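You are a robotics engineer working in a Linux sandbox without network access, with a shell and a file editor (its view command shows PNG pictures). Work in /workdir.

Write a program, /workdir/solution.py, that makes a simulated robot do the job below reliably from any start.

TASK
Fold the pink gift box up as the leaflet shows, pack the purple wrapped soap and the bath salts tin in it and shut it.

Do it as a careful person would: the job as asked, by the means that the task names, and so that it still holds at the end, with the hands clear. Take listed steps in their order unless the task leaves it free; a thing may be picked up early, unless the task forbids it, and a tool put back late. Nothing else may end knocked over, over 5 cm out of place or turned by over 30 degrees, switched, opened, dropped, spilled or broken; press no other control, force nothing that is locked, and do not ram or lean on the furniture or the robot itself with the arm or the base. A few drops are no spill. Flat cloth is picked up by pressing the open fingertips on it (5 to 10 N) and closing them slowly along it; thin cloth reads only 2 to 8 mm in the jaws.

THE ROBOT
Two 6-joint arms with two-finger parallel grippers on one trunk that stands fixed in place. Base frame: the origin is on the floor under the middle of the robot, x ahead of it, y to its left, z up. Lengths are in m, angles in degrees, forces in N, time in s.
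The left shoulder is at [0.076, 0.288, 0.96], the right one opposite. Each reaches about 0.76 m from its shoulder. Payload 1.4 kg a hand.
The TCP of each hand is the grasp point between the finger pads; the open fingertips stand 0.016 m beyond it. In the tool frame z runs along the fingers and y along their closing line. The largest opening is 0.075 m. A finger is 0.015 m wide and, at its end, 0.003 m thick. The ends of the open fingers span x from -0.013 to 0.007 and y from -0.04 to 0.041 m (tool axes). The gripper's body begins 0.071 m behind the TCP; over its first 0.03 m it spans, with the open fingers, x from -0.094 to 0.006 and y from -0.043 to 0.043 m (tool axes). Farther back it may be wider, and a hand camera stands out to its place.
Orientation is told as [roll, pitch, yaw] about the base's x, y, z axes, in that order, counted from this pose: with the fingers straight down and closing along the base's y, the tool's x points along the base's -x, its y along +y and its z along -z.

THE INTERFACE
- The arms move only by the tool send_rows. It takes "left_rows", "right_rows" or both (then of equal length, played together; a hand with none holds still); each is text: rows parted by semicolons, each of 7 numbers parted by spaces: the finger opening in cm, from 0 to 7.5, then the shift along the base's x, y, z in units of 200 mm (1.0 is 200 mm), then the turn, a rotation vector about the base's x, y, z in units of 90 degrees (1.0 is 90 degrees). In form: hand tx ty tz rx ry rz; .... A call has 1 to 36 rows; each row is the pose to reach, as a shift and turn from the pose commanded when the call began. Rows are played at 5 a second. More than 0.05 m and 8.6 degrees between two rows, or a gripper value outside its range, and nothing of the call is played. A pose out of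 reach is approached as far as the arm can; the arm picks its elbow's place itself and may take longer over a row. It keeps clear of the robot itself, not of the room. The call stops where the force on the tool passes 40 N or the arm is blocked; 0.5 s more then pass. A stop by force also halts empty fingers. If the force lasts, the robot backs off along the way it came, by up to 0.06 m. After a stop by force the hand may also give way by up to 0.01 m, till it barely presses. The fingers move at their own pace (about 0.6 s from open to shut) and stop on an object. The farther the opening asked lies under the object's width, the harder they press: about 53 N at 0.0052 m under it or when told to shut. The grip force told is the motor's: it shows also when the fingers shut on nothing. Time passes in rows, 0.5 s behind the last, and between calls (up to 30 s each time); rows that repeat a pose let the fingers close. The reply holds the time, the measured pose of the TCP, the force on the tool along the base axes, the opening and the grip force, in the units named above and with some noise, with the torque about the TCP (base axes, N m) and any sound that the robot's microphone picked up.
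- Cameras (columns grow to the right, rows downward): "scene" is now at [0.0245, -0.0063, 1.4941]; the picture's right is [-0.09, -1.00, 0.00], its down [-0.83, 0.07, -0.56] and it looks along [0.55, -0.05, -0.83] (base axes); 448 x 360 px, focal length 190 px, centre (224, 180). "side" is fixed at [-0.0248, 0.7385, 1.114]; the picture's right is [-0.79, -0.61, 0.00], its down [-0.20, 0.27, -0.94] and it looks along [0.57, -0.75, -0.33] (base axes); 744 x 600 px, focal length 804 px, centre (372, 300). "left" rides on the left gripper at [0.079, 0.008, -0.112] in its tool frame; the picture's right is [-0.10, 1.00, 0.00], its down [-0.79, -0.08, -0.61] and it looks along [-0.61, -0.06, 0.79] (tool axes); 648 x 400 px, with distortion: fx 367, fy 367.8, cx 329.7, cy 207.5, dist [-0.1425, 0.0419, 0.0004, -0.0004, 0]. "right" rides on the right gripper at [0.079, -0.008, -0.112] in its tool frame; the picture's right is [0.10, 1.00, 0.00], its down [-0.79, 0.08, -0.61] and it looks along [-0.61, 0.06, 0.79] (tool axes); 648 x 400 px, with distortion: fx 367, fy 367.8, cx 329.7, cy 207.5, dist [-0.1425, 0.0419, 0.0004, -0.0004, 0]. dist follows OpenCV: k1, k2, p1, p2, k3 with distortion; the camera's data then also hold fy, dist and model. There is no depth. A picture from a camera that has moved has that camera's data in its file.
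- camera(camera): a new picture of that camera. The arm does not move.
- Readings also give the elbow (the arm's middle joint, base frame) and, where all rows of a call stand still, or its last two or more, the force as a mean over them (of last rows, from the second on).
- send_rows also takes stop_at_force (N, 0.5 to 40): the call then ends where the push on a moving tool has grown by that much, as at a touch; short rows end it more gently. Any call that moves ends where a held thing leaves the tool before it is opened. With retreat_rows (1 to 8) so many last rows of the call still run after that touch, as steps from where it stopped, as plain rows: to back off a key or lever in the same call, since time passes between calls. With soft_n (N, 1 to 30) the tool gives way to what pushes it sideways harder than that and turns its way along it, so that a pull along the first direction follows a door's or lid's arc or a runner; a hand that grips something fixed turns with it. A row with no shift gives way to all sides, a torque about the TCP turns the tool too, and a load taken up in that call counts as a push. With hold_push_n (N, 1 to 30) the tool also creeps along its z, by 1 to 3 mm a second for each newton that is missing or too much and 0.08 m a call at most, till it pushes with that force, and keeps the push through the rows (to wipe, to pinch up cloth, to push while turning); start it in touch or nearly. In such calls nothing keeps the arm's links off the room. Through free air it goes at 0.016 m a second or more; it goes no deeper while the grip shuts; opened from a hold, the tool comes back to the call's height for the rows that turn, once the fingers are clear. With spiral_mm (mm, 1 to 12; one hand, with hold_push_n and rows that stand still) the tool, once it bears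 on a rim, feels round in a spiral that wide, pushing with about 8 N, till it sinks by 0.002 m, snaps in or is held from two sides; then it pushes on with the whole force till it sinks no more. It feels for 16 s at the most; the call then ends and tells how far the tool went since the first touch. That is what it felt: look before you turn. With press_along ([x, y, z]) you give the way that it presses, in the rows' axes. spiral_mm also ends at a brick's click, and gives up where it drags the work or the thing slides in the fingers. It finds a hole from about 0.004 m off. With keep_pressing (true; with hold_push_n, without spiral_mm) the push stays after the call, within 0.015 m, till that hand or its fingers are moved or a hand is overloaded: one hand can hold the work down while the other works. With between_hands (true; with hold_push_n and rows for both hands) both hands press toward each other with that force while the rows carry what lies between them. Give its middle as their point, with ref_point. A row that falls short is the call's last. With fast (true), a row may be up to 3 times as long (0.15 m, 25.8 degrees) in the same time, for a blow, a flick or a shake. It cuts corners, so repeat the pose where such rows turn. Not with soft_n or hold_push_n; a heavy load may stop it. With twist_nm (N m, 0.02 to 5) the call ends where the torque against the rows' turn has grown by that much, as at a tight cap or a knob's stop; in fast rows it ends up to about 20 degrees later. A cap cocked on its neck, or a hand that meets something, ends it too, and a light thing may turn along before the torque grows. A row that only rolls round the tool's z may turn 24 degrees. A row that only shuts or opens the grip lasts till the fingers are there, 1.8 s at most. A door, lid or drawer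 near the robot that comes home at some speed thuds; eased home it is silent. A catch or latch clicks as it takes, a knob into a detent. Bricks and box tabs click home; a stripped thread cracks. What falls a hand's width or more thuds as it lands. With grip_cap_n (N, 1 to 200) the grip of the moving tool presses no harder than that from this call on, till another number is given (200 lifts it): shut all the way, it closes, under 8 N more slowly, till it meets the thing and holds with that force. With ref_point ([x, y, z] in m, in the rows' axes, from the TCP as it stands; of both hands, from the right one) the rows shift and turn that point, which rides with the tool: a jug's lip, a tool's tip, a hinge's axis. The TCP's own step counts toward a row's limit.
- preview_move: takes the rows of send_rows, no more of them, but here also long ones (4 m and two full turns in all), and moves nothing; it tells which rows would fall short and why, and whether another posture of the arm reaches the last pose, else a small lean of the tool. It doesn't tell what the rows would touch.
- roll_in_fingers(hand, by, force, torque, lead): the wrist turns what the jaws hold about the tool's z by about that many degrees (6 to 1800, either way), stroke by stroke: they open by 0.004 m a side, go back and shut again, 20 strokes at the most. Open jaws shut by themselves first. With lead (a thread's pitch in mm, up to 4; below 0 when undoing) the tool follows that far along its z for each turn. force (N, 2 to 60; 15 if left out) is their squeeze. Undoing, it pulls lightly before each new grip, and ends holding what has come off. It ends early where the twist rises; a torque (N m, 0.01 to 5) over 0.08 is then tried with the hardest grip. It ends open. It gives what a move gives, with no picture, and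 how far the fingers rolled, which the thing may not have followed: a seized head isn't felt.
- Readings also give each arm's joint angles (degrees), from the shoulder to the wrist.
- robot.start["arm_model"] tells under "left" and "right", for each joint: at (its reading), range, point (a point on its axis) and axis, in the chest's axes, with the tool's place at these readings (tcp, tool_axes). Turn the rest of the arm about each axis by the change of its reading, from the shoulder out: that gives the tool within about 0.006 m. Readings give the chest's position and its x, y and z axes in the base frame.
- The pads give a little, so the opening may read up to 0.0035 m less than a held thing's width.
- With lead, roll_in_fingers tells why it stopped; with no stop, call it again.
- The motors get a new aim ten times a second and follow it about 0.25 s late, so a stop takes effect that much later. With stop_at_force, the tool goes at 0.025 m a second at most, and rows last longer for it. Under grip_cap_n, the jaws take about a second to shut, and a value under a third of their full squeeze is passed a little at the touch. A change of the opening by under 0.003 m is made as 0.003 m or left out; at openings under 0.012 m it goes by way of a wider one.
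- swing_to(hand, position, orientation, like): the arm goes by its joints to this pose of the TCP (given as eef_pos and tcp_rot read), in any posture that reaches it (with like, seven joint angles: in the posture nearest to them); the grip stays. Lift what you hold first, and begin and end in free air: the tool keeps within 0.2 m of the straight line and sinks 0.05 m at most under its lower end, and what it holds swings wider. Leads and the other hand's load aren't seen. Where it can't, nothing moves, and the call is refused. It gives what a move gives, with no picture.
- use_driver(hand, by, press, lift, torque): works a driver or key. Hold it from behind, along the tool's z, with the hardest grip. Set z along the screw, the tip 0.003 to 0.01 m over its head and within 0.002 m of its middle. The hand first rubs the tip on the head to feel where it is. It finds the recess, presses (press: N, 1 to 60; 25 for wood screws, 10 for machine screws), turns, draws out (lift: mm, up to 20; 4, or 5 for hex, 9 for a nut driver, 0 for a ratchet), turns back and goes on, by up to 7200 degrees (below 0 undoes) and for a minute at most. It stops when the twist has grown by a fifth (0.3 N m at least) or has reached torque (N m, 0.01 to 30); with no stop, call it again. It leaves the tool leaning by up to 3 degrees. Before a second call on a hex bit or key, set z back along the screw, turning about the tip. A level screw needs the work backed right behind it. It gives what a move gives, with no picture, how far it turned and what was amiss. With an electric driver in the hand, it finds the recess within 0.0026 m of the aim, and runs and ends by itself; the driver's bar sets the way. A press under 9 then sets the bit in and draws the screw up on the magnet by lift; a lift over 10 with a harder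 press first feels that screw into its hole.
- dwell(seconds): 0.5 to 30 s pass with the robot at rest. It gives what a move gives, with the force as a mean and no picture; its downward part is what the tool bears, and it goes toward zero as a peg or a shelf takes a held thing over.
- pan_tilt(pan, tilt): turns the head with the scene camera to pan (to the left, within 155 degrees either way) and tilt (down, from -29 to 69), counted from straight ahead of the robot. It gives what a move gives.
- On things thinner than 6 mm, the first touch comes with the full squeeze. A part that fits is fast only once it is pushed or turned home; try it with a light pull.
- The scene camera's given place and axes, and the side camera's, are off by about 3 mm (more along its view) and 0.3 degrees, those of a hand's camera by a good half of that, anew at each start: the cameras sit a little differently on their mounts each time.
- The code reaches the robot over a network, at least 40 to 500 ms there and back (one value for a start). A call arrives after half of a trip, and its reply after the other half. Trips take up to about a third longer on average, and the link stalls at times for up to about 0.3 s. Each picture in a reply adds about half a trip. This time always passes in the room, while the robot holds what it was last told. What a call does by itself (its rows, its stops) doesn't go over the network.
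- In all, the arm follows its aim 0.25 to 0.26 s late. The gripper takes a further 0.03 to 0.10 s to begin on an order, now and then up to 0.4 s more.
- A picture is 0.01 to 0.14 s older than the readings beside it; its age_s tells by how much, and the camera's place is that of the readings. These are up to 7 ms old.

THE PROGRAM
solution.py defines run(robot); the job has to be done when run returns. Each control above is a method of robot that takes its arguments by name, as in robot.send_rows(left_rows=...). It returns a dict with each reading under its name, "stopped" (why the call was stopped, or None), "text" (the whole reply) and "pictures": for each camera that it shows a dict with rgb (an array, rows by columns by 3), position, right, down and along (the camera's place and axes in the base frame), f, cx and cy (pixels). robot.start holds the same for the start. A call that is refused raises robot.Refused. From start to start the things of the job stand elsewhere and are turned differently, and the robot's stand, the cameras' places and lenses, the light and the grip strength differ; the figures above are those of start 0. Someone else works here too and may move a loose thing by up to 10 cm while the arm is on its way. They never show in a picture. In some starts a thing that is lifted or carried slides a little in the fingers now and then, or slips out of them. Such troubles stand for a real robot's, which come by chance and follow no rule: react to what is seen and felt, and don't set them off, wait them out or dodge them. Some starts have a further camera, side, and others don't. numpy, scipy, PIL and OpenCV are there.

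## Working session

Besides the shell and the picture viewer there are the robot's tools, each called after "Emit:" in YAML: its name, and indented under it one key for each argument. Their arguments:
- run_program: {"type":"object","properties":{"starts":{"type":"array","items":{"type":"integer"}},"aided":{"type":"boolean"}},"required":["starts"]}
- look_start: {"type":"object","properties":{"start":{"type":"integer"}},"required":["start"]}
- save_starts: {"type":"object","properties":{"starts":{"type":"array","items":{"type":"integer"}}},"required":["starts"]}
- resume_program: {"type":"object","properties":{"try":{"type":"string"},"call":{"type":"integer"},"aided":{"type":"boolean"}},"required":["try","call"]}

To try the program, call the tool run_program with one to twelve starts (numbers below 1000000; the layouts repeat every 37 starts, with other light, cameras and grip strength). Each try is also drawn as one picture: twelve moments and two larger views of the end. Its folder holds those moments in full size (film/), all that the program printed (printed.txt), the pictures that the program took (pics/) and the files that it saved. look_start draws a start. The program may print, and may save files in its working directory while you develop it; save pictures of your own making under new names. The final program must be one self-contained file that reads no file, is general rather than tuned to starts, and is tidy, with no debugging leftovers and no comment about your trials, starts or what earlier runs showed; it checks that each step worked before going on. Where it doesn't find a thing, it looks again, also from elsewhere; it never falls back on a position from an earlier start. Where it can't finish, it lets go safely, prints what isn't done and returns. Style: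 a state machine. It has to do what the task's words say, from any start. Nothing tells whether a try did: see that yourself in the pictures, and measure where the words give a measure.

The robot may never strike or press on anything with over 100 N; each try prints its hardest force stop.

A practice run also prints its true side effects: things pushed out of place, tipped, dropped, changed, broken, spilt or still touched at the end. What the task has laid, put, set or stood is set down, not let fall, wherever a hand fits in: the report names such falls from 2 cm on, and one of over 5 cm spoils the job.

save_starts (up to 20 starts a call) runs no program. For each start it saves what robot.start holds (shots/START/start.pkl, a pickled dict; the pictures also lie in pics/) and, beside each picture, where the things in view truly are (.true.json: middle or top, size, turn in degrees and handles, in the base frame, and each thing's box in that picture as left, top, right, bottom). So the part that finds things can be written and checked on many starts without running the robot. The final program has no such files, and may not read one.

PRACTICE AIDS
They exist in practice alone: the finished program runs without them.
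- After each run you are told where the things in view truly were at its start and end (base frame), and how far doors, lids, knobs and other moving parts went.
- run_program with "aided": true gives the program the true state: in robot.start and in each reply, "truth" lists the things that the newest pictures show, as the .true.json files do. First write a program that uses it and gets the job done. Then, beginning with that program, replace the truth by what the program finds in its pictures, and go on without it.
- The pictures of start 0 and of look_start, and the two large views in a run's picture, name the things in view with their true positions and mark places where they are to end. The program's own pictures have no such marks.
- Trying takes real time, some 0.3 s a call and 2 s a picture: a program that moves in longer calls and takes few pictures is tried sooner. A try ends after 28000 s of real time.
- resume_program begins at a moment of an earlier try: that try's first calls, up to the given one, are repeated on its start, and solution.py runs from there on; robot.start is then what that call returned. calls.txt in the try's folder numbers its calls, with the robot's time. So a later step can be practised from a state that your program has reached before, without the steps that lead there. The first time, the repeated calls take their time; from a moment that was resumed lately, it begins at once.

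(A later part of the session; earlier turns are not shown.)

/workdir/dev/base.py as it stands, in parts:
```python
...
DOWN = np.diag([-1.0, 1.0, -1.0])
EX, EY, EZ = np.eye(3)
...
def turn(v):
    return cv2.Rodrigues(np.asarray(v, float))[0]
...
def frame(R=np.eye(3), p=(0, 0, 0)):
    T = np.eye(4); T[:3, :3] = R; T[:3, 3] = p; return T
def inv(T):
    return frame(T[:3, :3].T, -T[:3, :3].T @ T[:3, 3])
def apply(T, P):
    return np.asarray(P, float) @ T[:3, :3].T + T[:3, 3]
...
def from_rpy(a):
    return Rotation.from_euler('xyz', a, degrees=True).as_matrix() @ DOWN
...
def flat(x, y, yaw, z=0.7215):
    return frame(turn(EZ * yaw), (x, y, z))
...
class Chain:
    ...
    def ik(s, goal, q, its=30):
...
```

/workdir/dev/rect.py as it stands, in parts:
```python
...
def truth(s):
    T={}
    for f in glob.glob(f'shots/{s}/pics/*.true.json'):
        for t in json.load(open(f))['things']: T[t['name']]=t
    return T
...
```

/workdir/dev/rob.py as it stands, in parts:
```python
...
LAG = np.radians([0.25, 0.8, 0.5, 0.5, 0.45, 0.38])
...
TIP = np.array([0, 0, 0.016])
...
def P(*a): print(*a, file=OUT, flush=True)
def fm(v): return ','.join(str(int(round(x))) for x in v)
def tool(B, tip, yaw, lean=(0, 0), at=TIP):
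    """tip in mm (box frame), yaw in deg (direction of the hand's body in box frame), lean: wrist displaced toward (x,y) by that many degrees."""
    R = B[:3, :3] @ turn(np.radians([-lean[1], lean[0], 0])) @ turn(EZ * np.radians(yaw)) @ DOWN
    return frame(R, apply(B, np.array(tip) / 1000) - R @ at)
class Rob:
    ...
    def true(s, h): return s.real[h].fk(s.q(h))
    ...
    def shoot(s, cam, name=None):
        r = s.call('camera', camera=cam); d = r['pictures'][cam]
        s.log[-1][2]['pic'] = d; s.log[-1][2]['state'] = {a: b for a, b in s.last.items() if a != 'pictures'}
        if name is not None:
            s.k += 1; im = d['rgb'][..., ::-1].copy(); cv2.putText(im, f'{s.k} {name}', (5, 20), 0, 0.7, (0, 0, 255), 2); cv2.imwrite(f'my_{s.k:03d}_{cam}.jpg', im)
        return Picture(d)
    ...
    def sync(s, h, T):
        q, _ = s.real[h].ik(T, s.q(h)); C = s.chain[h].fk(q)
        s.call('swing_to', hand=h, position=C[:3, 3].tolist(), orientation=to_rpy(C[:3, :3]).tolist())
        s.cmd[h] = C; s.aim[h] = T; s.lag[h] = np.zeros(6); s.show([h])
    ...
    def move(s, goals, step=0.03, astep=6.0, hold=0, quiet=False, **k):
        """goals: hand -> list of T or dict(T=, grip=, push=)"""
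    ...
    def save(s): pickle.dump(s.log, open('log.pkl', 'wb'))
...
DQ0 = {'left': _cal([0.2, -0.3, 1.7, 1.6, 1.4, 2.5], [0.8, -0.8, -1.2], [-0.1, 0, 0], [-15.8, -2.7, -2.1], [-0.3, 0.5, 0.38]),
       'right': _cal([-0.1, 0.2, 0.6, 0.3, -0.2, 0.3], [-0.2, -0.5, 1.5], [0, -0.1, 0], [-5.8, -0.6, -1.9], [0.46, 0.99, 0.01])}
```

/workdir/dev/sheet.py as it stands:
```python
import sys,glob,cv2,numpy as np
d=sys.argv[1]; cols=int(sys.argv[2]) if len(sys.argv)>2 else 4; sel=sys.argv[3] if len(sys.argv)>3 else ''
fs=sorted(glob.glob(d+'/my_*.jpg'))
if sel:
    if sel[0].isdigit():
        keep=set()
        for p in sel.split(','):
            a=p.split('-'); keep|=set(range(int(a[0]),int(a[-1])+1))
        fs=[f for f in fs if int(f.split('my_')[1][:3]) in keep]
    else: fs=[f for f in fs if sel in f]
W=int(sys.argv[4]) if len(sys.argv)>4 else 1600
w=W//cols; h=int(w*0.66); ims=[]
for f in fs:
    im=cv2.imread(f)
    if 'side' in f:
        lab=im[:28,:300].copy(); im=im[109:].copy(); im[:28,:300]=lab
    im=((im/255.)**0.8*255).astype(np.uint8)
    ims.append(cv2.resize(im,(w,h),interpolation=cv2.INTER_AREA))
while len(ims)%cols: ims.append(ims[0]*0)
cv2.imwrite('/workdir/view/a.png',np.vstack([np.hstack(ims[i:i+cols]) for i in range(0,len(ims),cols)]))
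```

```bash
cd /workdir; cat > dev/box.py <<'EOF'
# panel: parent, hinge point in the flat blank (mm), outward direction, outline in the flat blank (mm)
def _mirror(pts): return [(-x, y) for x, y in pts]
def _sym(pts): return pts + _mirror(pts)[::-1]
PANELS = {'base': (None, (0, 0), (0, 1), _sym([(81.5, -71.5), (81.5, 71.5)])),
    'front wall': ('base', (0, -71.5), (0, -1), _sym([(81.5, -122.6), (81.5, -71.5)])),
    'wall top': ('front wall', (0, -122.6), (0, -1), _sym([(78, -129.3), (78.5, -122.6)])),
    'inner wall': ('wall top', (0, -129.3), (0, -1), _sym([(28, -177.5), (28.5, -180), (60.5, -180), (61, -177.5), (76, -177.5), (78, -129.3)])),
    'back wall': ('base', (0, 71.5), (0, 1), _sym([(81, 71.5), (81, 122.7)])),
    'lid': ('back wall', (0, 122.7), (0, 1), _sym([(77.1, 122.7), (77.1, 255.6)])),
    'lid flap': ('lid', (0, 255.6), (0, 1), _sym([(72, 255.6), (61, 298)]))}
for _name, _m in (('right', 1), ('left', -1)):
    _f = lambda pts: pts if _m > 0 else _mirror(pts)[::-1]
    PANELS[_name + ' side'] = ('base', (81.5 * _m, 0), (_m, 0), _f([(81.5, -68.2), (132.7, -68.2), (132.7, 68.2), (81.5, 68.2)]))
    PANELS[_name + ' front ear'] = (_name + ' side', (107.8 * _m, -68.2), (0, -1), _f([(84.3, -68.2), (84.3, -126.5), (121, -126.5), (131.3, -106.5), (131.3, -68.2)]))
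    PANELS[_name + ' back ear'] = (_name + ' side', (107.8 * _m, 68.2), (0, 1), _f([(131.3, 68.2), (131.3, 106), (121, 126.5), (84.3, 126.5), (84.3, 68.2)]))
    PANELS[_name + ' lid wing'] = ('lid', (77.1 * _m, 190), (_m, 0), _f([(77.1, 128.5), (86, 131), (96, 140), (105, 151), (113, 163), (120.5, 176), (120.5, 233), (77.1, 248)]))
def crease(name):
    """Frame of a crease in the flat blank: x outward, y along the crease, z up."""
    _, p, u, _ = PANELS[name]; u = np.r_[u, 0.0]
    return frame(np.array([u, np.cross(EZ, u), EZ]).T, np.r_[p, 0] / 1000)
def bend(deg): return frame(turn(-EY * np.radians(deg)))
def folded(name, angles):
    if name == 'base': return np.eye(4)
    C = crease(name)
    return folded(PANELS[name][0], angles) @ C @ bend(angles.get(name, 0.0)) @ inv(C)
def hinge(B, name, angles): return B @ folded(PANELS[name][0], angles) @ crease(name)
EOF
cat > dev/prim.py <<'EOF'
def pad(H, x, z, y, lean, w, flip, tilt=0):
    """Outer finger's inner tip at (x,y,z) mm of the crease frame; wrist leans outward by lean; flip=+1: body toward +y."""
    R = H[:3, :3] @ turn(EY * np.radians(lean)) @ turn(-EX * np.radians(tilt)) @ turn(EZ * flip * np.pi / 2) @ DOWN
    at = TIP + [-np.sign(tilt) * flip * 0.004 * 0, -flip * w / 2, 0]
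    return frame(R, apply(H, np.array([x, y, z]) / 1000) - R @ at), at
class Job(Rob):
    def go(s, h, *g, **k): return s.move({h: list(g)}, **{'quiet': True, **k})
    def look(s, label=None, cam='side'):
        s.shoot(cam, label); s.A = {k: t['now'] for k, t in s.truth.items() if 'now' in t}
        t = s.truth['pink gift box']; s.Bt = flat(t['centre'][0], t['centre'][1], np.radians(t['yaw']))
        return f"{s.angles()} | box {fm(apply(inv(s.B), t['centre']) * 1000)} {t['yaw']:.0f} {t['tilt'] or ''}"
    def rebox(s):
        s.look(); s.shoot('scene'); P_, Q = [], []
        t = s.truth['pink gift box']; c = np.array(t['centre']); a = np.radians(t['yaw']); d = []
        for k in ('left side', 'right side', 'front wall', 'back wall'):
            if k in s.truth and 'axis' in s.truth[k]:
                v = s.truth[k]['axis']; d.append((np.arctan2(v[1], v[0]) - a + np.pi / 4) % (np.pi / 2) - np.pi / 4)
        s.B = flat(c[0], c[1], a + (np.mean(d) if d else 0)); return s.B
    def at_now(s, h, H, at): return apply(inv(H), apply(s.true(h), at)) * 1000
    def settle(s, h, tol=0.0006, n=4):
        T = s.aim[h]; qg, _ = s.real[h].ik(T, s.q(h))
        for i in range(n):
            if np.linalg.norm(apply(s.true(h), TIP) - apply(T, TIP)) < tol: break
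            q = s.q(h); e = qg - q; qc = s.chain[h].ik(s.cmd[h], q)[0]
            same = e * (qc - q) > 0; size = np.where(same, np.clip(np.abs(qc - q), 0.6 * LAG, 1.5 * LAG), 0.8 * LAG)
            s.lag[h] = np.where(np.abs(e) > np.radians(0.04), np.sign(e) * size, 0.5 * (qc - q))
            s.go(h, T, hold=0)
    def hold(s, h, p, yaw, lean, f=22):
        s.at[h] = TIP
        s.go(h, dict(T=tool(s.B, (*p, 90), yaw, lean), grip=0.0), tool(s.B, (*p, 12), yaw, lean))
        s.go(h, tool(s.B, (*p, 1.5), yaw, lean), dict(push=-f * EZ), step=0.005)
    def unhold(s, h, up=0.1):
        s.go(h, dict(push=np.zeros(3)), frame(p=EZ * up) @ s.aim[h])
    def lift(s, h, H, r, y, flip, w=0.04, lean=8, tilt=0, top=60, f=7):
        F = lambda x, z: H[:3, :3] @ [x, 0, z]
        t = lambda x, z: pad(H, x, z, y, lean, w, flip, tilt)[0]
        at = s.at[h] = pad(H, 0, 0, y, lean, w, flip, tilt)[1]; now = lambda: s.at_now(h, H, at)
        s.go(h, dict(T=t(r + 3, 70), grip=w), t(r + 3, 12)); s.go(h, t(r + 2.5, 4), step=0.004); s.settle(h); P('above', now().round(1))
        s.go(h, t(r + 2.5, -1), dict(push=F(0, -5)), step=0.002); p = now(); P('down', p.round(1))
        s.go(h, dict(T=t(r, -1), push=F(-10, -6)), step=0.002); p = now(); P('catch', p.round(1))
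        if p[0] < r - 6: return False
        for angles in ((0, 5, 10, 15), (20, 30), np.arange(36, top + 1, 6)):
            s.go(h, *[dict(T=t(r * np.cos(a), -1 + r * np.sin(a)), push=F(-f * np.cos(a) - 2.5 * np.sin(a) * min(1, a / 0.2), -f * np.sin(a) + 2.5 * np.cos(a) * min(1, a / 0.2))) for a in np.radians(angles)], step=0.003)
            p = now(); P('lift', angles[-1], p.round(1), s.look())
        s.go(h, dict(T=t(r + 6, r * np.sin(np.radians(top)) - 10), push=F(0, 0)), step=0.008); P('free', s.look('lifted'))
        return True
    def push(s, h, H, a0, a1, r, y, flip, w=0.03, lean=15, tilt=0, f=2.5, d=16, edge=51):
        """pad on the edge, then the tip on the outer face."""
        F = lambda x, z: H[:3, :3] @ [x, 0, z]
        t = lambda x, z: pad(H, x, z, y, lean, w, flip, tilt)[0]
        at = s.at[h] = pad(H, 0, 0, y, lean, w, flip, tilt)[1]; l = np.radians(lean)
        def pt(a):
            a = np.radians(a); c, n = np.cos(a), np.sin(a)
            if a < np.pi / 2 - l: return edge * c + 1.5 * n - d * np.sin(l), edge * n - 1.5 * c - d * np.cos(l)
            return (edge - d) * c + 1.5 * n, (edge - d) * n - 1.5 * c
        x, z = pt(a0); z = max(z, 3)
        s.go(h, dict(T=t(x + 15, z + 30), grip=w), t(x + 12, z), step=0.015)
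        s.go(h, t(x, z), *[dict(T=t(*pt(a)), push=F(-np.sin(np.radians(a)) - max(0, 1 - a / 75), np.cos(np.radians(a))) * f * min(1, (a - a0) / 15)) for a in np.linspace(a0, a1, 14)[1:]], step=0.004)
        P('pushed', a1, np.round(pt(a1), 1), s.at_now(h, H, at).round(1), s.look(f'push {a1}'))
        s.go(h, *[dict(T=t(*pt(a)), push=F(0, 0)) for a in (a1 - 20, a1 - 45)], t(pt(a1 - 45)[0] + 10, pt(a1 - 45)[1]), step=0.008); P('free', s.look())
EOF
cat > dev/e12.py <<'EOF'
def run(robot):
    b = Job(robot, DQ0); B = b.B = flat(0.4622, 0.098, np.radians(-13.6))
    b.sync('left', tool(B, (-110, 60, 120), -60, (0, 0)))
    b.sync('right', frame(from_rpy([0, 0, 20]), (0.36, -0.15, 0.85)))
    b.look(); P(b.truth['left side'])
    b.hold('right', (40, -45), 20, (0, -30))
    H = hinge(B, 'left side', {})
    if b.lift('left', H, 51.2, -40, 1):
        for a1 in (90, 110, 125, 140):
            b.push('left', H, b.A['left side'], a1, 51, -40, 1)
    b.save()
EOF
cat dev/base.py dev/armmodel.py dev/rob.py dev/box.py dev/prim.py dev/e12.py > solution.py
```

```text
(no output)
```

Emit:
run_program:
  starts: [0]
  aided: true

```text
start 0: the program crashed; ended at 28 s after 20 calls; force stops 0; side effects: wj gift is still touched; picture: runs/021_start0/film.png
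truly, at the start (base frame, m): pink gift box middle [0.462, 0.098, 0.721], turned -14.0 degrees; purple wrapped soap middle [0.556, -0.25, 0.734], turned -80.0 degrees; pink gift box inside top [0.463, 0.1, 0.723], turned -14.0 degrees; bath salts tin middle [0.47, -0.258, 0.734], turned -84.0 degrees; pink gift box left side middle [0.358, 0.124, 0.721], turned to -0.0 degrees (shut 90.0, open 0.0); pink gift box left front ear middle [0.335, 0.029, 0.721], turned to -0.0 degrees (shut 90.0, open 0.0); pink gift box front wall middle [0.439, 0.004, 0.721], turned to -0.0 degrees (shut 90.0, open 0.0); pink gift box left back ear middle [0.381, 0.218, 0.721], turned to 0.0 degrees (shut 90.0, open 0.0); pink gift box wall top middle [0.432, -0.024, 0.721], turned to -0.0 degrees (shut 90.0, open 0.0); pink gift box inner wall middle [0.426, -0.052, 0.721], turned to -0.0 degrees (shut 90.0, open 0.0); pink gift box back wall middle [0.485, 0.193, 0.721], turned to -0.0 degrees (shut 90.0, open 0.0); pink gift box right side middle [0.566, 0.073, 0.721], turned to -0.0 degrees (shut 90.0, open 0.0); pink gift box right front ear middle [0.543, -0.021, 0.721], turned to -0.0 degrees (shut 90.0, open 0.0); pink gift box left lid wing middle [0.414, 0.308, 0.721], turned to 0.0 degrees (shut 90.0, open 0.0); pink gift box lid middle [0.507, 0.282, 0.721], turned to 0.0 degrees (shut 90.0, open 0.0); pink gift box right back ear middle [0.589, 0.167, 0.721], turned to 0.0 degrees (shut 90.0, open 0.0)
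truly, at the end (base frame, m): pink gift box middle [0.464, 0.099, 0.721], turned -15.0 degrees; purple wrapped soap middle [0.556, -0.25, 0.734], turned -80.0 degrees; pink gift box inside top [0.464, 0.101, 0.723], turned -15.0 degrees; bath salts tin middle [0.47, -0.258, 0.734], turned -84.0 degrees; pink gift box front wall middle [0.439, 0.005, 0.722], turned to 0.0 degrees (shut 90.0, open 0.0); pink gift box left side middle [0.36, 0.126, 0.722], turned to 0.0 degrees (shut 90.0, open 0.0); pink gift box left back ear middle [0.385, 0.22, 0.722], turned to 0.0 degrees (shut 90.0, open 0.0); pink gift box right front ear middle [0.543, -0.022, 0.722], turned to 0.0 degrees (shut 90.0, open 0.0); pink gift box wall top middle [0.432, -0.023, 0.722], turned to -0.0 degrees (shut 90.0, open 0.0); pink gift box right side middle [0.568, 0.072, 0.722], turned to 0.0 degrees (shut 90.0, open 0.0); pink gift box inner wall middle [0.425, -0.051, 0.722], turned to -0.0 degrees (shut 90.0, open 0.0); pink gift box back wall middle [0.488, 0.193, 0.721], turned to 0.0 degrees (shut 90.0, open 0.0); pink gift box left front ear middle [0.336, 0.032, 0.722], turned to 0.0 degrees (shut 90.0, open 0.0); pink gift box left lid wing middle [0.419, 0.309, 0.722], turned to 0.0 degrees (shut 90.0, open 0.0); pink gift box right back ear middle [0.592, 0.166, 0.722], turned to 0.0 degrees (shut 90.0, open 0.0); pink gift box lid middle [0.512, 0.282, 0.722], turned to -0.0 degrees (shut 90.0, open 0.0)
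truly, parts that move: pink gift box left side turns from 90 (shut) to 0 (open) degrees: -0 at the start, -0 to -0 on the way, 0 at the end; pink gift box left front ear turns from 90 (shut) to 0 (open) degrees: -0 at the start, -0 to -0 on the way, 0 at the end; pink gift box front wall turns from 90 (shut) to 0 (open) degrees: -0 at the start, -0 to -0 on the way, 0 at the end; pink gift box left back ear turns from 90 (shut) to 0 (open) degrees: 0 at the start, 0 to 0 on the way, 0 at the end; pink gift box wall top turns from 90 (shut) to 0 (open) degrees: -0 at the start, -0 to -0 on the way, -0 at the end; pink gift box inner wall turns from 90 (shut) to 0 (open) degrees: -0 at the start, -0 to -0 on the way, -0 at the end; pink gift box back wall turns from 90 (shut) to 0 (open) degrees: -0 at the start, -0 to -0 on the way, 0 at the end; pink gift box right side turns from 90 (shut) to 0 (open) degrees: -0 at the start, -0 to -0 on the way, 0 at the end
Traceback (most recent call last):
  File "solution.py", line 292, in run
    b.push('left', H, b.A['left side'], a1, 51, -40, 1)
    ~~~~~~^^^^^^^^^^^^^^^^^^^^^^^^^^^^^^^^^^^^^^^^^^^^^
TypeError: 'dict' object is not callable
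```

```bash
cd /workdir; d=$(ls -d runs/* | tail -1); cat $d/out.txt | cut -c1-400; python3 dev/sheet.py $d 4
```

```text
#1 |l -110,59,118 e 0,-1,-2 F 2,-2,0 w75 |  | 0,0,-1 -14 
#2 |r -37,-264,118 e 5,1,5 F -1,-2,1 w75 |  | 0,0,-1 -14 
{'name': 'pink gift box left side', 'centre': [0.358, 0.124, 0.721], 'moves': 'turns', 'axis': [0.23, 0.97, 0.0], 'pivot': [0.383, 0.118, 0.721], 'now': -0.0, 'shut_open': [90.0, 0.0]}
above [ 53.3 -40.1   4. ]
down [ 56.8 -40.9  -1.7]
catch [ 48.1 -43.8   0.1]
lift 15 [ -5.2 -29.3  32.5]  | box 2,1,-1 -15 
lift 30 [-17.9 -27.8  42.3]  | box 2,1,-1 -15 
lift 60 [-16.3 -29.1  51.6]  | box 2,1,-1 -15 
free  | box 2,1,-1 -15 
```

```bash
cd /workdir; ls; ls dev runs; wc -l dev/*.py
```

```text
dev
pics
runs
shots
solution.py
start0
view
dev:
armmodel.py
base.py
box.py
cal.pkl
e1.py
e10.py
e11.py
e12.py
e2.py
e3.py
e4.py
e5.py
e6.py
e7.py
e8.py
e9.py
flatfit.py
lib0.py
prim.py
rect.py
rob.py
sheet.py
t1.py
t2.py
t3.py
t4.py
t5.py
t6.py

runs:
003_start0
004_start0
004_start18
004_start31
004_start32
005_start0
006_start0
007_start0
008_start0
009_start0
010_start0
011_start0
012_start0
013_start0
014_start0
015_start0
016_start0
017_start0
018_start0
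019_start0
020_start0
021_start0
    1 dev/armmodel.py
   94 dev/base.py
   26 dev/box.py
   27 dev/e1.py
   41 dev/e10.py
   42 dev/e11.py
   11 dev/e12.py
   22 dev/e2.py
   32 dev/e3.py
   27 dev/e4.py
   32 dev/e5.py
   37 dev/e6.py
   29 dev/e7.py
   39 dev/e8.py
   39 dev/e9.py
   64 dev/flatfit.py
   54 dev/lib0.py
   60 dev/prim.py
   36 dev/rect.py
  101 dev/rob.py
   20 dev/sheet.py
   25 dev/t1.py
   19 dev/t2.py
   35 dev/t3.py
   13 dev/t4.py
   24 dev/t5.py
   11 dev/t6.py
  961 total
```

```bash
cd /workdir; cat dev/base.py dev/rob.py dev/box.py dev/prim.py
```

```text
import copy
import numpy as np
import cv2
from scipy.spatial.transform import Rotation
np.set_printoptions(precision=4, suppress=True, linewidth=220)
HANDS = ('left', 'right')
DOWN = np.diag([-1.0, 1.0, -1.0])
EX, EY, EZ = np.eye(3)

def unit(v):
    v = np.asarray(v, float); return v / np.linalg.norm(v)
def turn(v):
    return cv2.Rodrigues(np.asarray(v, float))[0]
def rotvec(R):
    return Rotation.from_matrix(R).as_rotvec()
def frame(R=np.eye(3), p=(0, 0, 0)):
    T = np.eye(4); T[:3, :3] = R; T[:3, 3] = p; return T
def inv(T):
    return frame(T[:3, :3].T, -T[:3, :3].T @ T[:3, 3])
def apply(T, P):
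    return np.asarray(P, float) @ T[:3, :3].T + T[:3, 3]
def about(point, axis, angle):
    R = turn(np.asarray(axis, float) * angle); return frame(R, point - R @ point)
def from_rpy(a):
    return Rotation.from_euler('xyz', a, degrees=True).as_matrix() @ DOWN
def to_rpy(R):
    return Rotation.from_matrix(R @ DOWN).as_euler('xyz', degrees=True)
def flat(x, y, yaw, z=0.7215):
    return frame(turn(EZ * yaw), (x, y, z))
def gap(A, B):
    return np.r_[A[:3, 3] - B[:3, 3], rotvec(A[:3, :3] @ B[:3, :3].T)]

class Chain:
    """Kinematics of one arm."""
    def __init__(s, model, chest):
        k = [i for i, (lo, hi) in enumerate(model['range']) if hi > lo]
        s.used = k
        s.q0 = np.radians(model['at'])[k]
        s.lo, s.hi = np.radians(model['range'])[k].T
        s.point = np.array(model['point'])[k] + chest
        s.axis = np.array([unit(model['axis'][i]) for i in k])
        u, _, vt = np.linalg.svd(np.array(model['tool_axes']).T)
        s.tool = frame(u @ vt, np.array(model['tcp']) + chest)
    def adjusted(s, x):
        """The chain with joint offsets x[:6], a tool offset x[6:12] and a base offset x[12:18]."""
        c = copy.copy(s); W = frame(turn(x[15:18]), x[12:15])
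        c.q0 = s.q0 - x[:6]; c.point = apply(W, s.point); c.axis = s.axis @ W[:3, :3].T
        c.tool = W @ s.tool @ frame(turn(x[9:12]), x[6:9])
        return c
    def links(s, q):
        T = np.eye(4); out = []
        for p, a, d in zip(s.point, s.axis, q - s.q0):
            T = T @ about(p, a, d); out.append(T)
        return out
    def fk(s, q):
        return s.links(q)[-1] @ s.tool
    def jac(s, q):
        L = s.links(q); T = L[-1] @ s.tool
        A = np.array([M[:3, :3] @ a for M, a in zip(L, s.axis)])
        P = np.array([apply(M, p) for M, p in zip(L, s.point)])
        return T, np.hstack([np.cross(A, T[:3, 3] - P), A]).T
    def ik(s, goal, q, its=30):
        q = q.copy(); w = np.array([1, 1, 1, .2, .2, .2])
        for _ in range(its):
            T, J = s.jac(q); e = gap(goal, T) * w
            if np.linalg.norm(e) < 2e-5: break
            J = J * w[:, None]
            d = np.linalg.solve(J.T @ J + 1e-5 * np.eye(6), J.T @ e)
            q = np.clip(q + d * min(1, 0.4 / np.abs(d).max()), s.lo, s.hi)
        return q, np.linalg.norm(e)

class Picture:
    def __init__(s, d):
        s.rgb = d['rgb']
        u, _, vt = np.linalg.svd(np.array([d['right'], d['down'], d['along']], float).T)
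        s.pose = frame(u @ vt, d['position'])
        s.f = np.array([d['f'], d.get('fy', d['f'])]); s.c = np.array([d['cx'], d['cy']]) - 0.5
        s.k = np.array(d.get('dist', np.zeros(5)), float)
        s.h, s.w = s.rgb.shape[:2]
    def project(s, P):
        """P in the camera's frame."""
        z = np.maximum(P[..., 2], 1e-3); x, y = P[..., 0] / z, P[..., 1] / z
        r2 = np.minimum(x * x + y * y, 4.0); k1, k2, p1, p2, k3 = s.k
        g = 1 + r2 * (k1 + r2 * (k2 + r2 * k3))
        return np.stack([x * g + 2 * p1 * x * y + p2 * (r2 + 2 * x * x), y * g + p1 * (r2 + 2 * y * y) + 2 * p2 * x * y], -1) * s.f + s.c
    def rays(s, uv):
        K = np.array([[s.f[0], 0, s.c[0]], [0, s.f[1], s.c[1]], [0, 0, 1]])
        n = cv2.undistortPointsIter(np.asarray(uv, float).reshape(-1, 1, 2), K, s.k, None, None, (3, 20, 1e-6))[:, 0]
        return np.c_[n, np.ones(len(n))]
    def sample(s, img, uv):
        uv = np.asarray(uv, np.float32)
        return cv2.remap(img, uv[..., 0], uv[..., 1], cv2.INTER_LINEAR, borderMode=cv2.BORDER_REPLICATE)
    def inside(s, uv, m=2):
        return (uv[..., 0] > m) & (uv[..., 0] < s.w - 1 - m) & (uv[..., 1] > m) & (uv[..., 1] < s.h - 1 - m)
import time, pickle
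LAG = np.radians([0.25, 0.8, 0.5, 0.5, 0.45, 0.38])
KP = np.array([80, 80, 80, 10, 10, 10.0])
TIP = np.array([0, 0, 0.016])
OUT = open('out.txt', 'w')
def P(*a): print(*a, file=OUT, flush=True)
def fm(v): return ','.join(str(int(round(x))) for x in v)
def tool(B, tip, yaw, lean=(0, 0), at=TIP):
    """tip in mm (box frame), yaw in deg (direction of the hand's body in box frame), lean: wrist displaced toward (x,y) by that many degrees."""
    R = B[:3, :3] @ turn(np.radians([-lean[1], lean[0], 0])) @ turn(EZ * np.radians(yaw)) @ DOWN
    return frame(R, apply(B, np.array(tip) / 1000) - R @ at)
class Rob:
    def __init__(s, robot, dq=None):
        s.r = robot; s.last = robot.start; s.n = 0; s.log = []; s.truth = {}
        s.model = ARM_MODEL
        s.chain = {h: Chain(s.model[h], np.array([0, 0, 0.96])) for h in HANDS}
        s.real = {h: s.chain[h].adjusted(dq[h]) if dq else s.chain[h] for h in HANDS}
        s.cmd = {h: s.read(h) for h in HANDS}
        s.aim = {h: s.true(h) for h in HANDS}
        s.lag = {h: np.zeros(6) for h in HANDS}
        s.push = {h: np.zeros(3) for h in HANDS}; s.at = {h: TIP for h in HANDS}
        s.grip = {h: min(0.075, s.last[h + '_grip_width']) for h in HANDS}
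        s.note(robot.start); s.B = np.eye(4); s.k = 0
    def note(s, r):
        for t in r.get('truth', []): s.truth[t['name'].replace('pink gift box ', '')] = t
    def read(s, h): return frame(from_rpy(s.last[h + '_tcp_rot']), s.last[h + '_eef_pos'])
    def q(s, h): return s.chain[h].ik(s.read(h), np.radians(s.last[h + '_joint angles'])[s.chain[h].used])[0]
    def true(s, h): return s.real[h].fk(s.q(h))
    def call(s, name, **k):
        t = time.time(); r = getattr(s.r, name)(**k); s.n += 1
        if 'left_eef_pos' in r: s.last = r
        s.note(r)
        s.log.append((name, k, {a: b for a, b in r.items() if a != 'pictures'}, {h: s.cmd[h].copy() for h in HANDS}))
        extra = [l for l in r['text'].split('\n') if l.split(':')[0].split('_')[0] not in ('time', 'left', 'right', 'chest position', 'chest axes', 'head pan, tilt', 'taken') and 'joints allow' not in l]
        if name != 'camera' and (extra or r.get('stopped')): P(f'#{s.n} {name} stopped={r.get("stopped")}', extra or '')
        return r
    def shoot(s, cam, name=None):
        r = s.call('camera', camera=cam); d = r['pictures'][cam]
        s.log[-1][2]['pic'] = d; s.log[-1][2]['state'] = {a: b for a, b in s.last.items() if a != 'pictures'}
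        if name is not None:
            s.k += 1; im = d['rgb'][..., ::-1].copy(); cv2.putText(im, f'{s.k} {name}', (5, 20), 0, 0.7, (0, 0, 255), 2); cv2.imwrite(f'my_{s.k:03d}_{cam}.jpg', im)
        return Picture(d)
    def angles(s):
        return ' '.join(f"{''.join(w[0] for w in k.split()) if k != 'lid' else k}={t['now']:.0f}" for k, t in sorted(s.truth.items()) if 'now' in t and abs(t['now']) > 2.5)
    def box(s):
        t = s.truth['pink gift box']; c = np.array(t['centre']); a = np.radians(t['yaw'])
        return flat(c[0], c[1], a)
    def sync(s, h, T):
        q, _ = s.real[h].ik(T, s.q(h)); C = s.chain[h].fk(q)
        s.call('swing_to', hand=h, position=C[:3, 3].tolist(), orientation=to_rpy(C[:3, :3]).tolist())
        s.cmd[h] = C; s.aim[h] = T; s.lag[h] = np.zeros(6); s.show([h])
    def show(s, hands):
        t = s.truth.get('pink gift box'); line = f'#{s.n}'
        for h in hands:
            T = s.true(h); tip = apply(inv(s.B), apply(T, TIP)) * 1000; e = tip - apply(inv(s.B), apply(s.aim[h], TIP)) * 1000
            line += f' |{h[0]} {fm(tip)} e {fm(e)} F {fm(s.B[:3, :3].T @ s.last[h + "_force"])} w{s.last[h + "_grip_width"]*1000:.0f}'
        P(line, '|', s.angles(), '|', fm(apply(inv(s.B), t['centre']) * 1000), int(t['yaw']), t['tilt'] or '')
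    def move(s, goals, step=0.03, astep=6.0, hold=0, quiet=False, **k):
        """goals: hand -> list of T or dict(T=, grip=, push=)"""
        paths = {h: [] for h in goals}
        cur = {h: dict(T=s.aim[h], grip=s.grip[h], push=s.push[h]) for h in goals}
        for i in range(max(len(g) for g in goals.values())):
            tg = {h: g[min(i, len(g) - 1)] for h, g in goals.items()}
            tg = {h: {**cur[h], **(t if isinstance(t, dict) else dict(T=t))} for h, t in tg.items()}
            g = {h: gap(tg[h]['T'] @ frame(p=TIP), cur[h]['T'] @ frame(p=TIP)) for h in goals}
            n = int(np.ceil(max(max(np.linalg.norm(v[:3]) / step, np.degrees(np.linalg.norm(v[3:])) / astep, np.linalg.norm(tg[h]['push'] - cur[h]['push']) / 3, 1e-6) for h, v in g.items())))
            for h in goals:
                A = cur[h]['T'] @ frame(p=TIP)
                paths[h] += [(frame(turn(g[h][3:] * j / n) @ A[:3, :3], A[:3, 3] + g[h][:3] * j / n) @ frame(p=-TIP), tg[h]['grip'], cur[h]['push'] + (np.array(tg[h]['push']) - cur[h]['push']) * j / n) for j in range(1, n + 1)]
                cur[h] = tg[h]; cur[h]['push'] = np.array(cur[h]['push'], float)
        cmds = {}
        for h in goals:
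            paths[h] += [paths[h][-1]] * hold
            ch = s.real[h]; q, _ = ch.ik(s.aim[h], s.q(h)); cmds[h] = []
            for T, g, F in paths[h]:
                q1, e = ch.ik(T, q)
                if e > 1e-3: P('UNREACHABLE', h, e, np.degrees(q1))
                s.lag[h] = np.clip(s.lag[h] + 3 * (q1 - q), -LAG, LAG); q = q1
                Tq, J = ch.jac(q)
                qc = q + s.lag[h] + J.T @ np.r_[F, np.cross(Tq[:3, :3] @ s.at[h], F)] / KP
                cmds[h].append((s.chain[h].fk(np.clip(qc, ch.lo + 0.03, ch.hi - 0.03)), g))
            s.aim[h], s.grip[h], s.push[h] = paths[h][-1]
        for a in range(0, len(next(iter(paths.values()))), 36):
            args = {}
            for h in goals:
                A = s.cmd[h]
                args[h + '_rows'] = '; '.join(' '.join(f'{x:.5f}' for x in [g * 100, *(gap(T, A) / np.repeat([0.2, np.pi / 2], 3))]) for T, g in cmds[h][a:a + 36])
                s.cmd[h] = cmds[h][a:a + 36][-1][0]
            r = s.call('send_rows', **args, **k)
            if r['stopped'] or 'out of reach' in r['text']:
                for h in goals: s.cmd[h] = s.read(h); s.aim[h] = s.true(h); s.push[h] = np.zeros(3)
                break
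        if not quiet: s.show(list(goals))
        return r
    def save(s): pickle.dump(s.log, open('log.pkl', 'wb'))
def _cal(dq, mp, mr, bp, br):
    B = flat(0.4622, 0.098, np.radians(-13.6))
    W = B @ inv(frame(turn(np.radians(br)), np.array(bp) / 1000)) @ inv(B)
    return np.r_[np.radians(dq), np.array(mp) / 1000, np.radians(mr), W[:3, 3], rotvec(W[:3, :3])]
DQ0 = {'left': _cal([0.2, -0.3, 1.7, 1.6, 1.4, 2.5], [0.8, -0.8, -1.2], [-0.1, 0, 0], [-15.8, -2.7, -2.1], [-0.3, 0.5, 0.38]),
       'right': _cal([-0.1, 0.2, 0.6, 0.3, -0.2, 0.3], [-0.2, -0.5, 1.5], [0, -0.1, 0], [-5.8, -0.6, -1.9], [0.46, 0.99, 0.01])}
# panel: parent, hinge point in the flat blank (mm), outward direction, outline in the flat blank (mm)
def _mirror(pts): return [(-x, y) for x, y in pts]
def _sym(pts): return pts + _mirror(pts)[::-1]
PANELS = {'base': (None, (0, 0), (0, 1), _sym([(81.5, -71.5), (81.5, 71.5)])),
    'front wall': ('base', (0, -71.5), (0, -1), _sym([(81.5, -122.6), (81.5, -71.5)])),
    'wall top': ('front wall', (0, -122.6), (0, -1), _sym([(78, -129.3), (78.5, -122.6)])),
    'inner wall': ('wall top', (0, -129.3), (0, -1), _sym([(28, -177.5), (28.5, -180), (60.5, -180), (61, -177.5), (76, -177.5), (78, -129.3)])),
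    'back wall': ('base', (0, 71.5), (0, 1), _sym([(81, 71.5), (81, 122.7)])),
    'lid': ('back wall', (0, 122.7), (0, 1), _sym([(77.1, 122.7), (77.1, 255.6)])),
    'lid flap': ('lid', (0, 255.6), (0, 1), _sym([(72, 255.6), (61, 298)]))}
for _name, _m in (('right', 1), ('left', -1)):
    _f = lambda pts: pts if _m > 0 else _mirror(pts)[::-1]
    PANELS[_name + ' side'] = ('base', (81.5 * _m, 0), (_m, 0), _f([(81.5, -68.2), (132.7, -68.2), (132.7, 68.2), (81.5, 68.2)]))
    PANELS[_name + ' front ear'] = (_name + ' side', (107.8 * _m, -68.2), (0, -1), _f([(84.3, -68.2), (84.3, -126.5), (121, -126.5), (131.3, -106.5), (131.3, -68.2)]))
    PANELS[_name + ' back ear'] = (_name + ' side', (107.8 * _m, 68.2), (0, 1), _f([(131.3, 68.2), (131.3, 106), (121, 126.5), (84.3, 126.5), (84.3, 68.2)]))
    PANELS[_name + ' lid wing'] = ('lid', (77.1 * _m, 190), (_m, 0), _f([(77.1, 128.5), (86, 131), (96, 140), (105, 151), (113, 163), (120.5, 176), (120.5, 233), (77.1, 248)]))
def crease(name):
    """Frame of a crease in the flat blank: x outward, y along the crease, z up."""
    _, p, u, _ = PANELS[name]; u = np.r_[u, 0.0]
    return frame(np.array([u, np.cross(EZ, u), EZ]).T, np.r_[p, 0] / 1000)
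def bend(deg): return frame(turn(-EY * np.radians(deg)))
def folded(name, angles):
    if name == 'base': return np.eye(4)
    C = crease(name)
    return folded(PANELS[name][0], angles) @ C @ bend(angles.get(name, 0.0)) @ inv(C)
def hinge(B, name, angles): return B @ folded(PANELS[name][0], angles) @ crease(name)
def pad(H, x, z, y, lean, w, flip, tilt=0):
    """Outer finger's inner tip at (x,y,z) mm of the crease frame; wrist leans outward by lean; flip=+1: body toward +y."""
    R = H[:3, :3] @ turn(EY * np.radians(lean)) @ turn(-EX * np.radians(tilt)) @ turn(EZ * flip * np.pi / 2) @ DOWN
    at = TIP + [-np.sign(tilt) * flip * 0.004 * 0, -flip * w / 2, 0]
    return frame(R, apply(H, np.array([x, y, z]) / 1000) - R @ at), at
class Job(Rob):
    def go(s, h, *g, **k): return s.move({h: list(g)}, **{'quiet': True, **k})
    def look(s, label=None, cam='side'):
        s.shoot(cam, label); s.A = {k: t['now'] for k, t in s.truth.items() if 'now' in t}
        t = s.truth['pink gift box']; s.Bt = flat(t['centre'][0], t['centre'][1], np.radians(t['yaw']))
        return f"{s.angles()} | box {fm(apply(inv(s.B), t['centre']) * 1000)} {t['yaw']:.0f} {t['tilt'] or ''}"
    def rebox(s):
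        s.look(); s.shoot('scene'); P_, Q = [], []
        t = s.truth['pink gift box']; c = np.array(t['centre']); a = np.radians(t['yaw']); d = []
        for k in ('left side', 'right side', 'front wall', 'back wall'):
            if k in s.truth and 'axis' in s.truth[k]:
                v = s.truth[k]['axis']; d.append((np.arctan2(v[1], v[0]) - a + np.pi / 4) % (np.pi / 2) - np.pi / 4)
        s.B = flat(c[0], c[1], a + (np.mean(d) if d else 0)); return s.B
    def at_now(s, h, H, at): return apply(inv(H), apply(s.true(h), at)) * 1000
    def settle(s, h, tol=0.0006, n=4):
        T = s.aim[h]; qg, _ = s.real[h].ik(T, s.q(h))
        for i in range(n):
            if np.linalg.norm(apply(s.true(h), TIP) - apply(T, TIP)) < tol: break
            q = s.q(h); e = qg - q; qc = s.chain[h].ik(s.cmd[h], q)[0]
            same = e * (qc - q) > 0; size = np.where(same, np.clip(np.abs(qc - q), 0.6 * LAG, 1.5 * LAG), 0.8 * LAG)
            s.lag[h] = np.where(np.abs(e) > np.radians(0.04), np.sign(e) * size, 0.5 * (qc - q))
            s.go(h, T, hold=0)
    def hold(s, h, p, yaw, lean, f=22):
        s.at[h] = TIP
        s.go(h, dict(T=tool(s.B, (*p, 90), yaw, lean), grip=0.0), tool(s.B, (*p, 12), yaw, lean))
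        s.go(h, tool(s.B, (*p, 1.5), yaw, lean), dict(push=-f * EZ), step=0.005)
    def unhold(s, h, up=0.1):
        s.go(h, dict(push=np.zeros(3)), frame(p=EZ * up) @ s.aim[h])
    def lift(s, h, H, r, y, flip, w=0.04, lean=8, tilt=0, top=60, f=7):
        F = lambda x, z: H[:3, :3] @ [x, 0, z]
        t = lambda x, z: pad(H, x, z, y, lean, w, flip, tilt)[0]
        at = s.at[h] = pad(H, 0, 0, y, lean, w, flip, tilt)[1]; now = lambda: s.at_now(h, H, at)
        s.go(h, dict(T=t(r + 3, 70), grip=w), t(r + 3, 12)); s.go(h, t(r + 2.5, 4), step=0.004); s.settle(h); P('above', now().round(1))
        s.go(h, t(r + 2.5, -1), dict(push=F(0, -5)), step=0.002); p = now(); P('down', p.round(1))
        s.go(h, dict(T=t(r, -1), push=F(-10, -6)), step=0.002); p = now(); P('catch', p.round(1))
        if p[0] < r - 6: return False
        for angles in ((0, 5, 10, 15), (20, 30), np.arange(36, top + 1, 6)):
            s.go(h, *[dict(T=t(r * np.cos(a), -1 + r * np.sin(a)), push=F(-f * np.cos(a) - 2.5 * np.sin(a) * min(1, a / 0.2), -f * np.sin(a) + 2.5 * np.cos(a) * min(1, a / 0.2))) for a in np.radians(angles)], step=0.003)
            p = now(); P('lift', angles[-1], p.round(1), s.look())
        s.go(h, dict(T=t(r + 6, r * np.sin(np.radians(top)) - 10), push=F(0, 0)), step=0.008); P('free', s.look('lifted'))
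        return True
    def push(s, h, H, a0, a1, r, y, flip, w=0.03, lean=15, tilt=0, f=2.5, d=16, edge=51):
        """pad on the edge, then the tip on the outer face."""
        F = lambda x, z: H[:3, :3] @ [x, 0, z]
        t = lambda x, z: pad(H, x, z, y, lean, w, flip, tilt)[0]
        at = s.at[h] = pad(H, 0, 0, y, lean, w, flip, tilt)[1]; l = np.radians(lean)
        def pt(a):
            a = np.radians(a); c, n = np.cos(a), np.sin(a)
            if a < np.pi / 2 - l: return edge * c + 1.5 * n - d * np.sin(l), edge * n - 1.5 * c - d * np.cos(l)
            return (edge - d) * c + 1.5 * n, (edge - d) * n - 1.5 * c
        x, z = pt(a0); z = max(z, 3)
        s.go(h, dict(T=t(x + 15, z + 30), grip=w), t(x + 12, z), step=0.015)
        s.go(h, t(x, z), *[dict(T=t(*pt(a)), push=F(-np.sin(np.radians(a)) - max(0, 1 - a / 75), np.cos(np.radians(a))) * f * min(1, (a - a0) / 15)) for a in np.linspace(a0, a1, 14)[1:]], step=0.004)
        P('pushed', a1, np.round(pt(a1), 1), s.at_now(h, H, at).round(1), s.look(f'push {a1}'))
        s.go(h, *[dict(T=t(*pt(a)), push=F(0, 0)) for a in (a1 - 20, a1 - 45)], t(pt(a1 - 45)[0] + 10, pt(a1 - 45)[1]), step=0.008); P('free', s.look())
```

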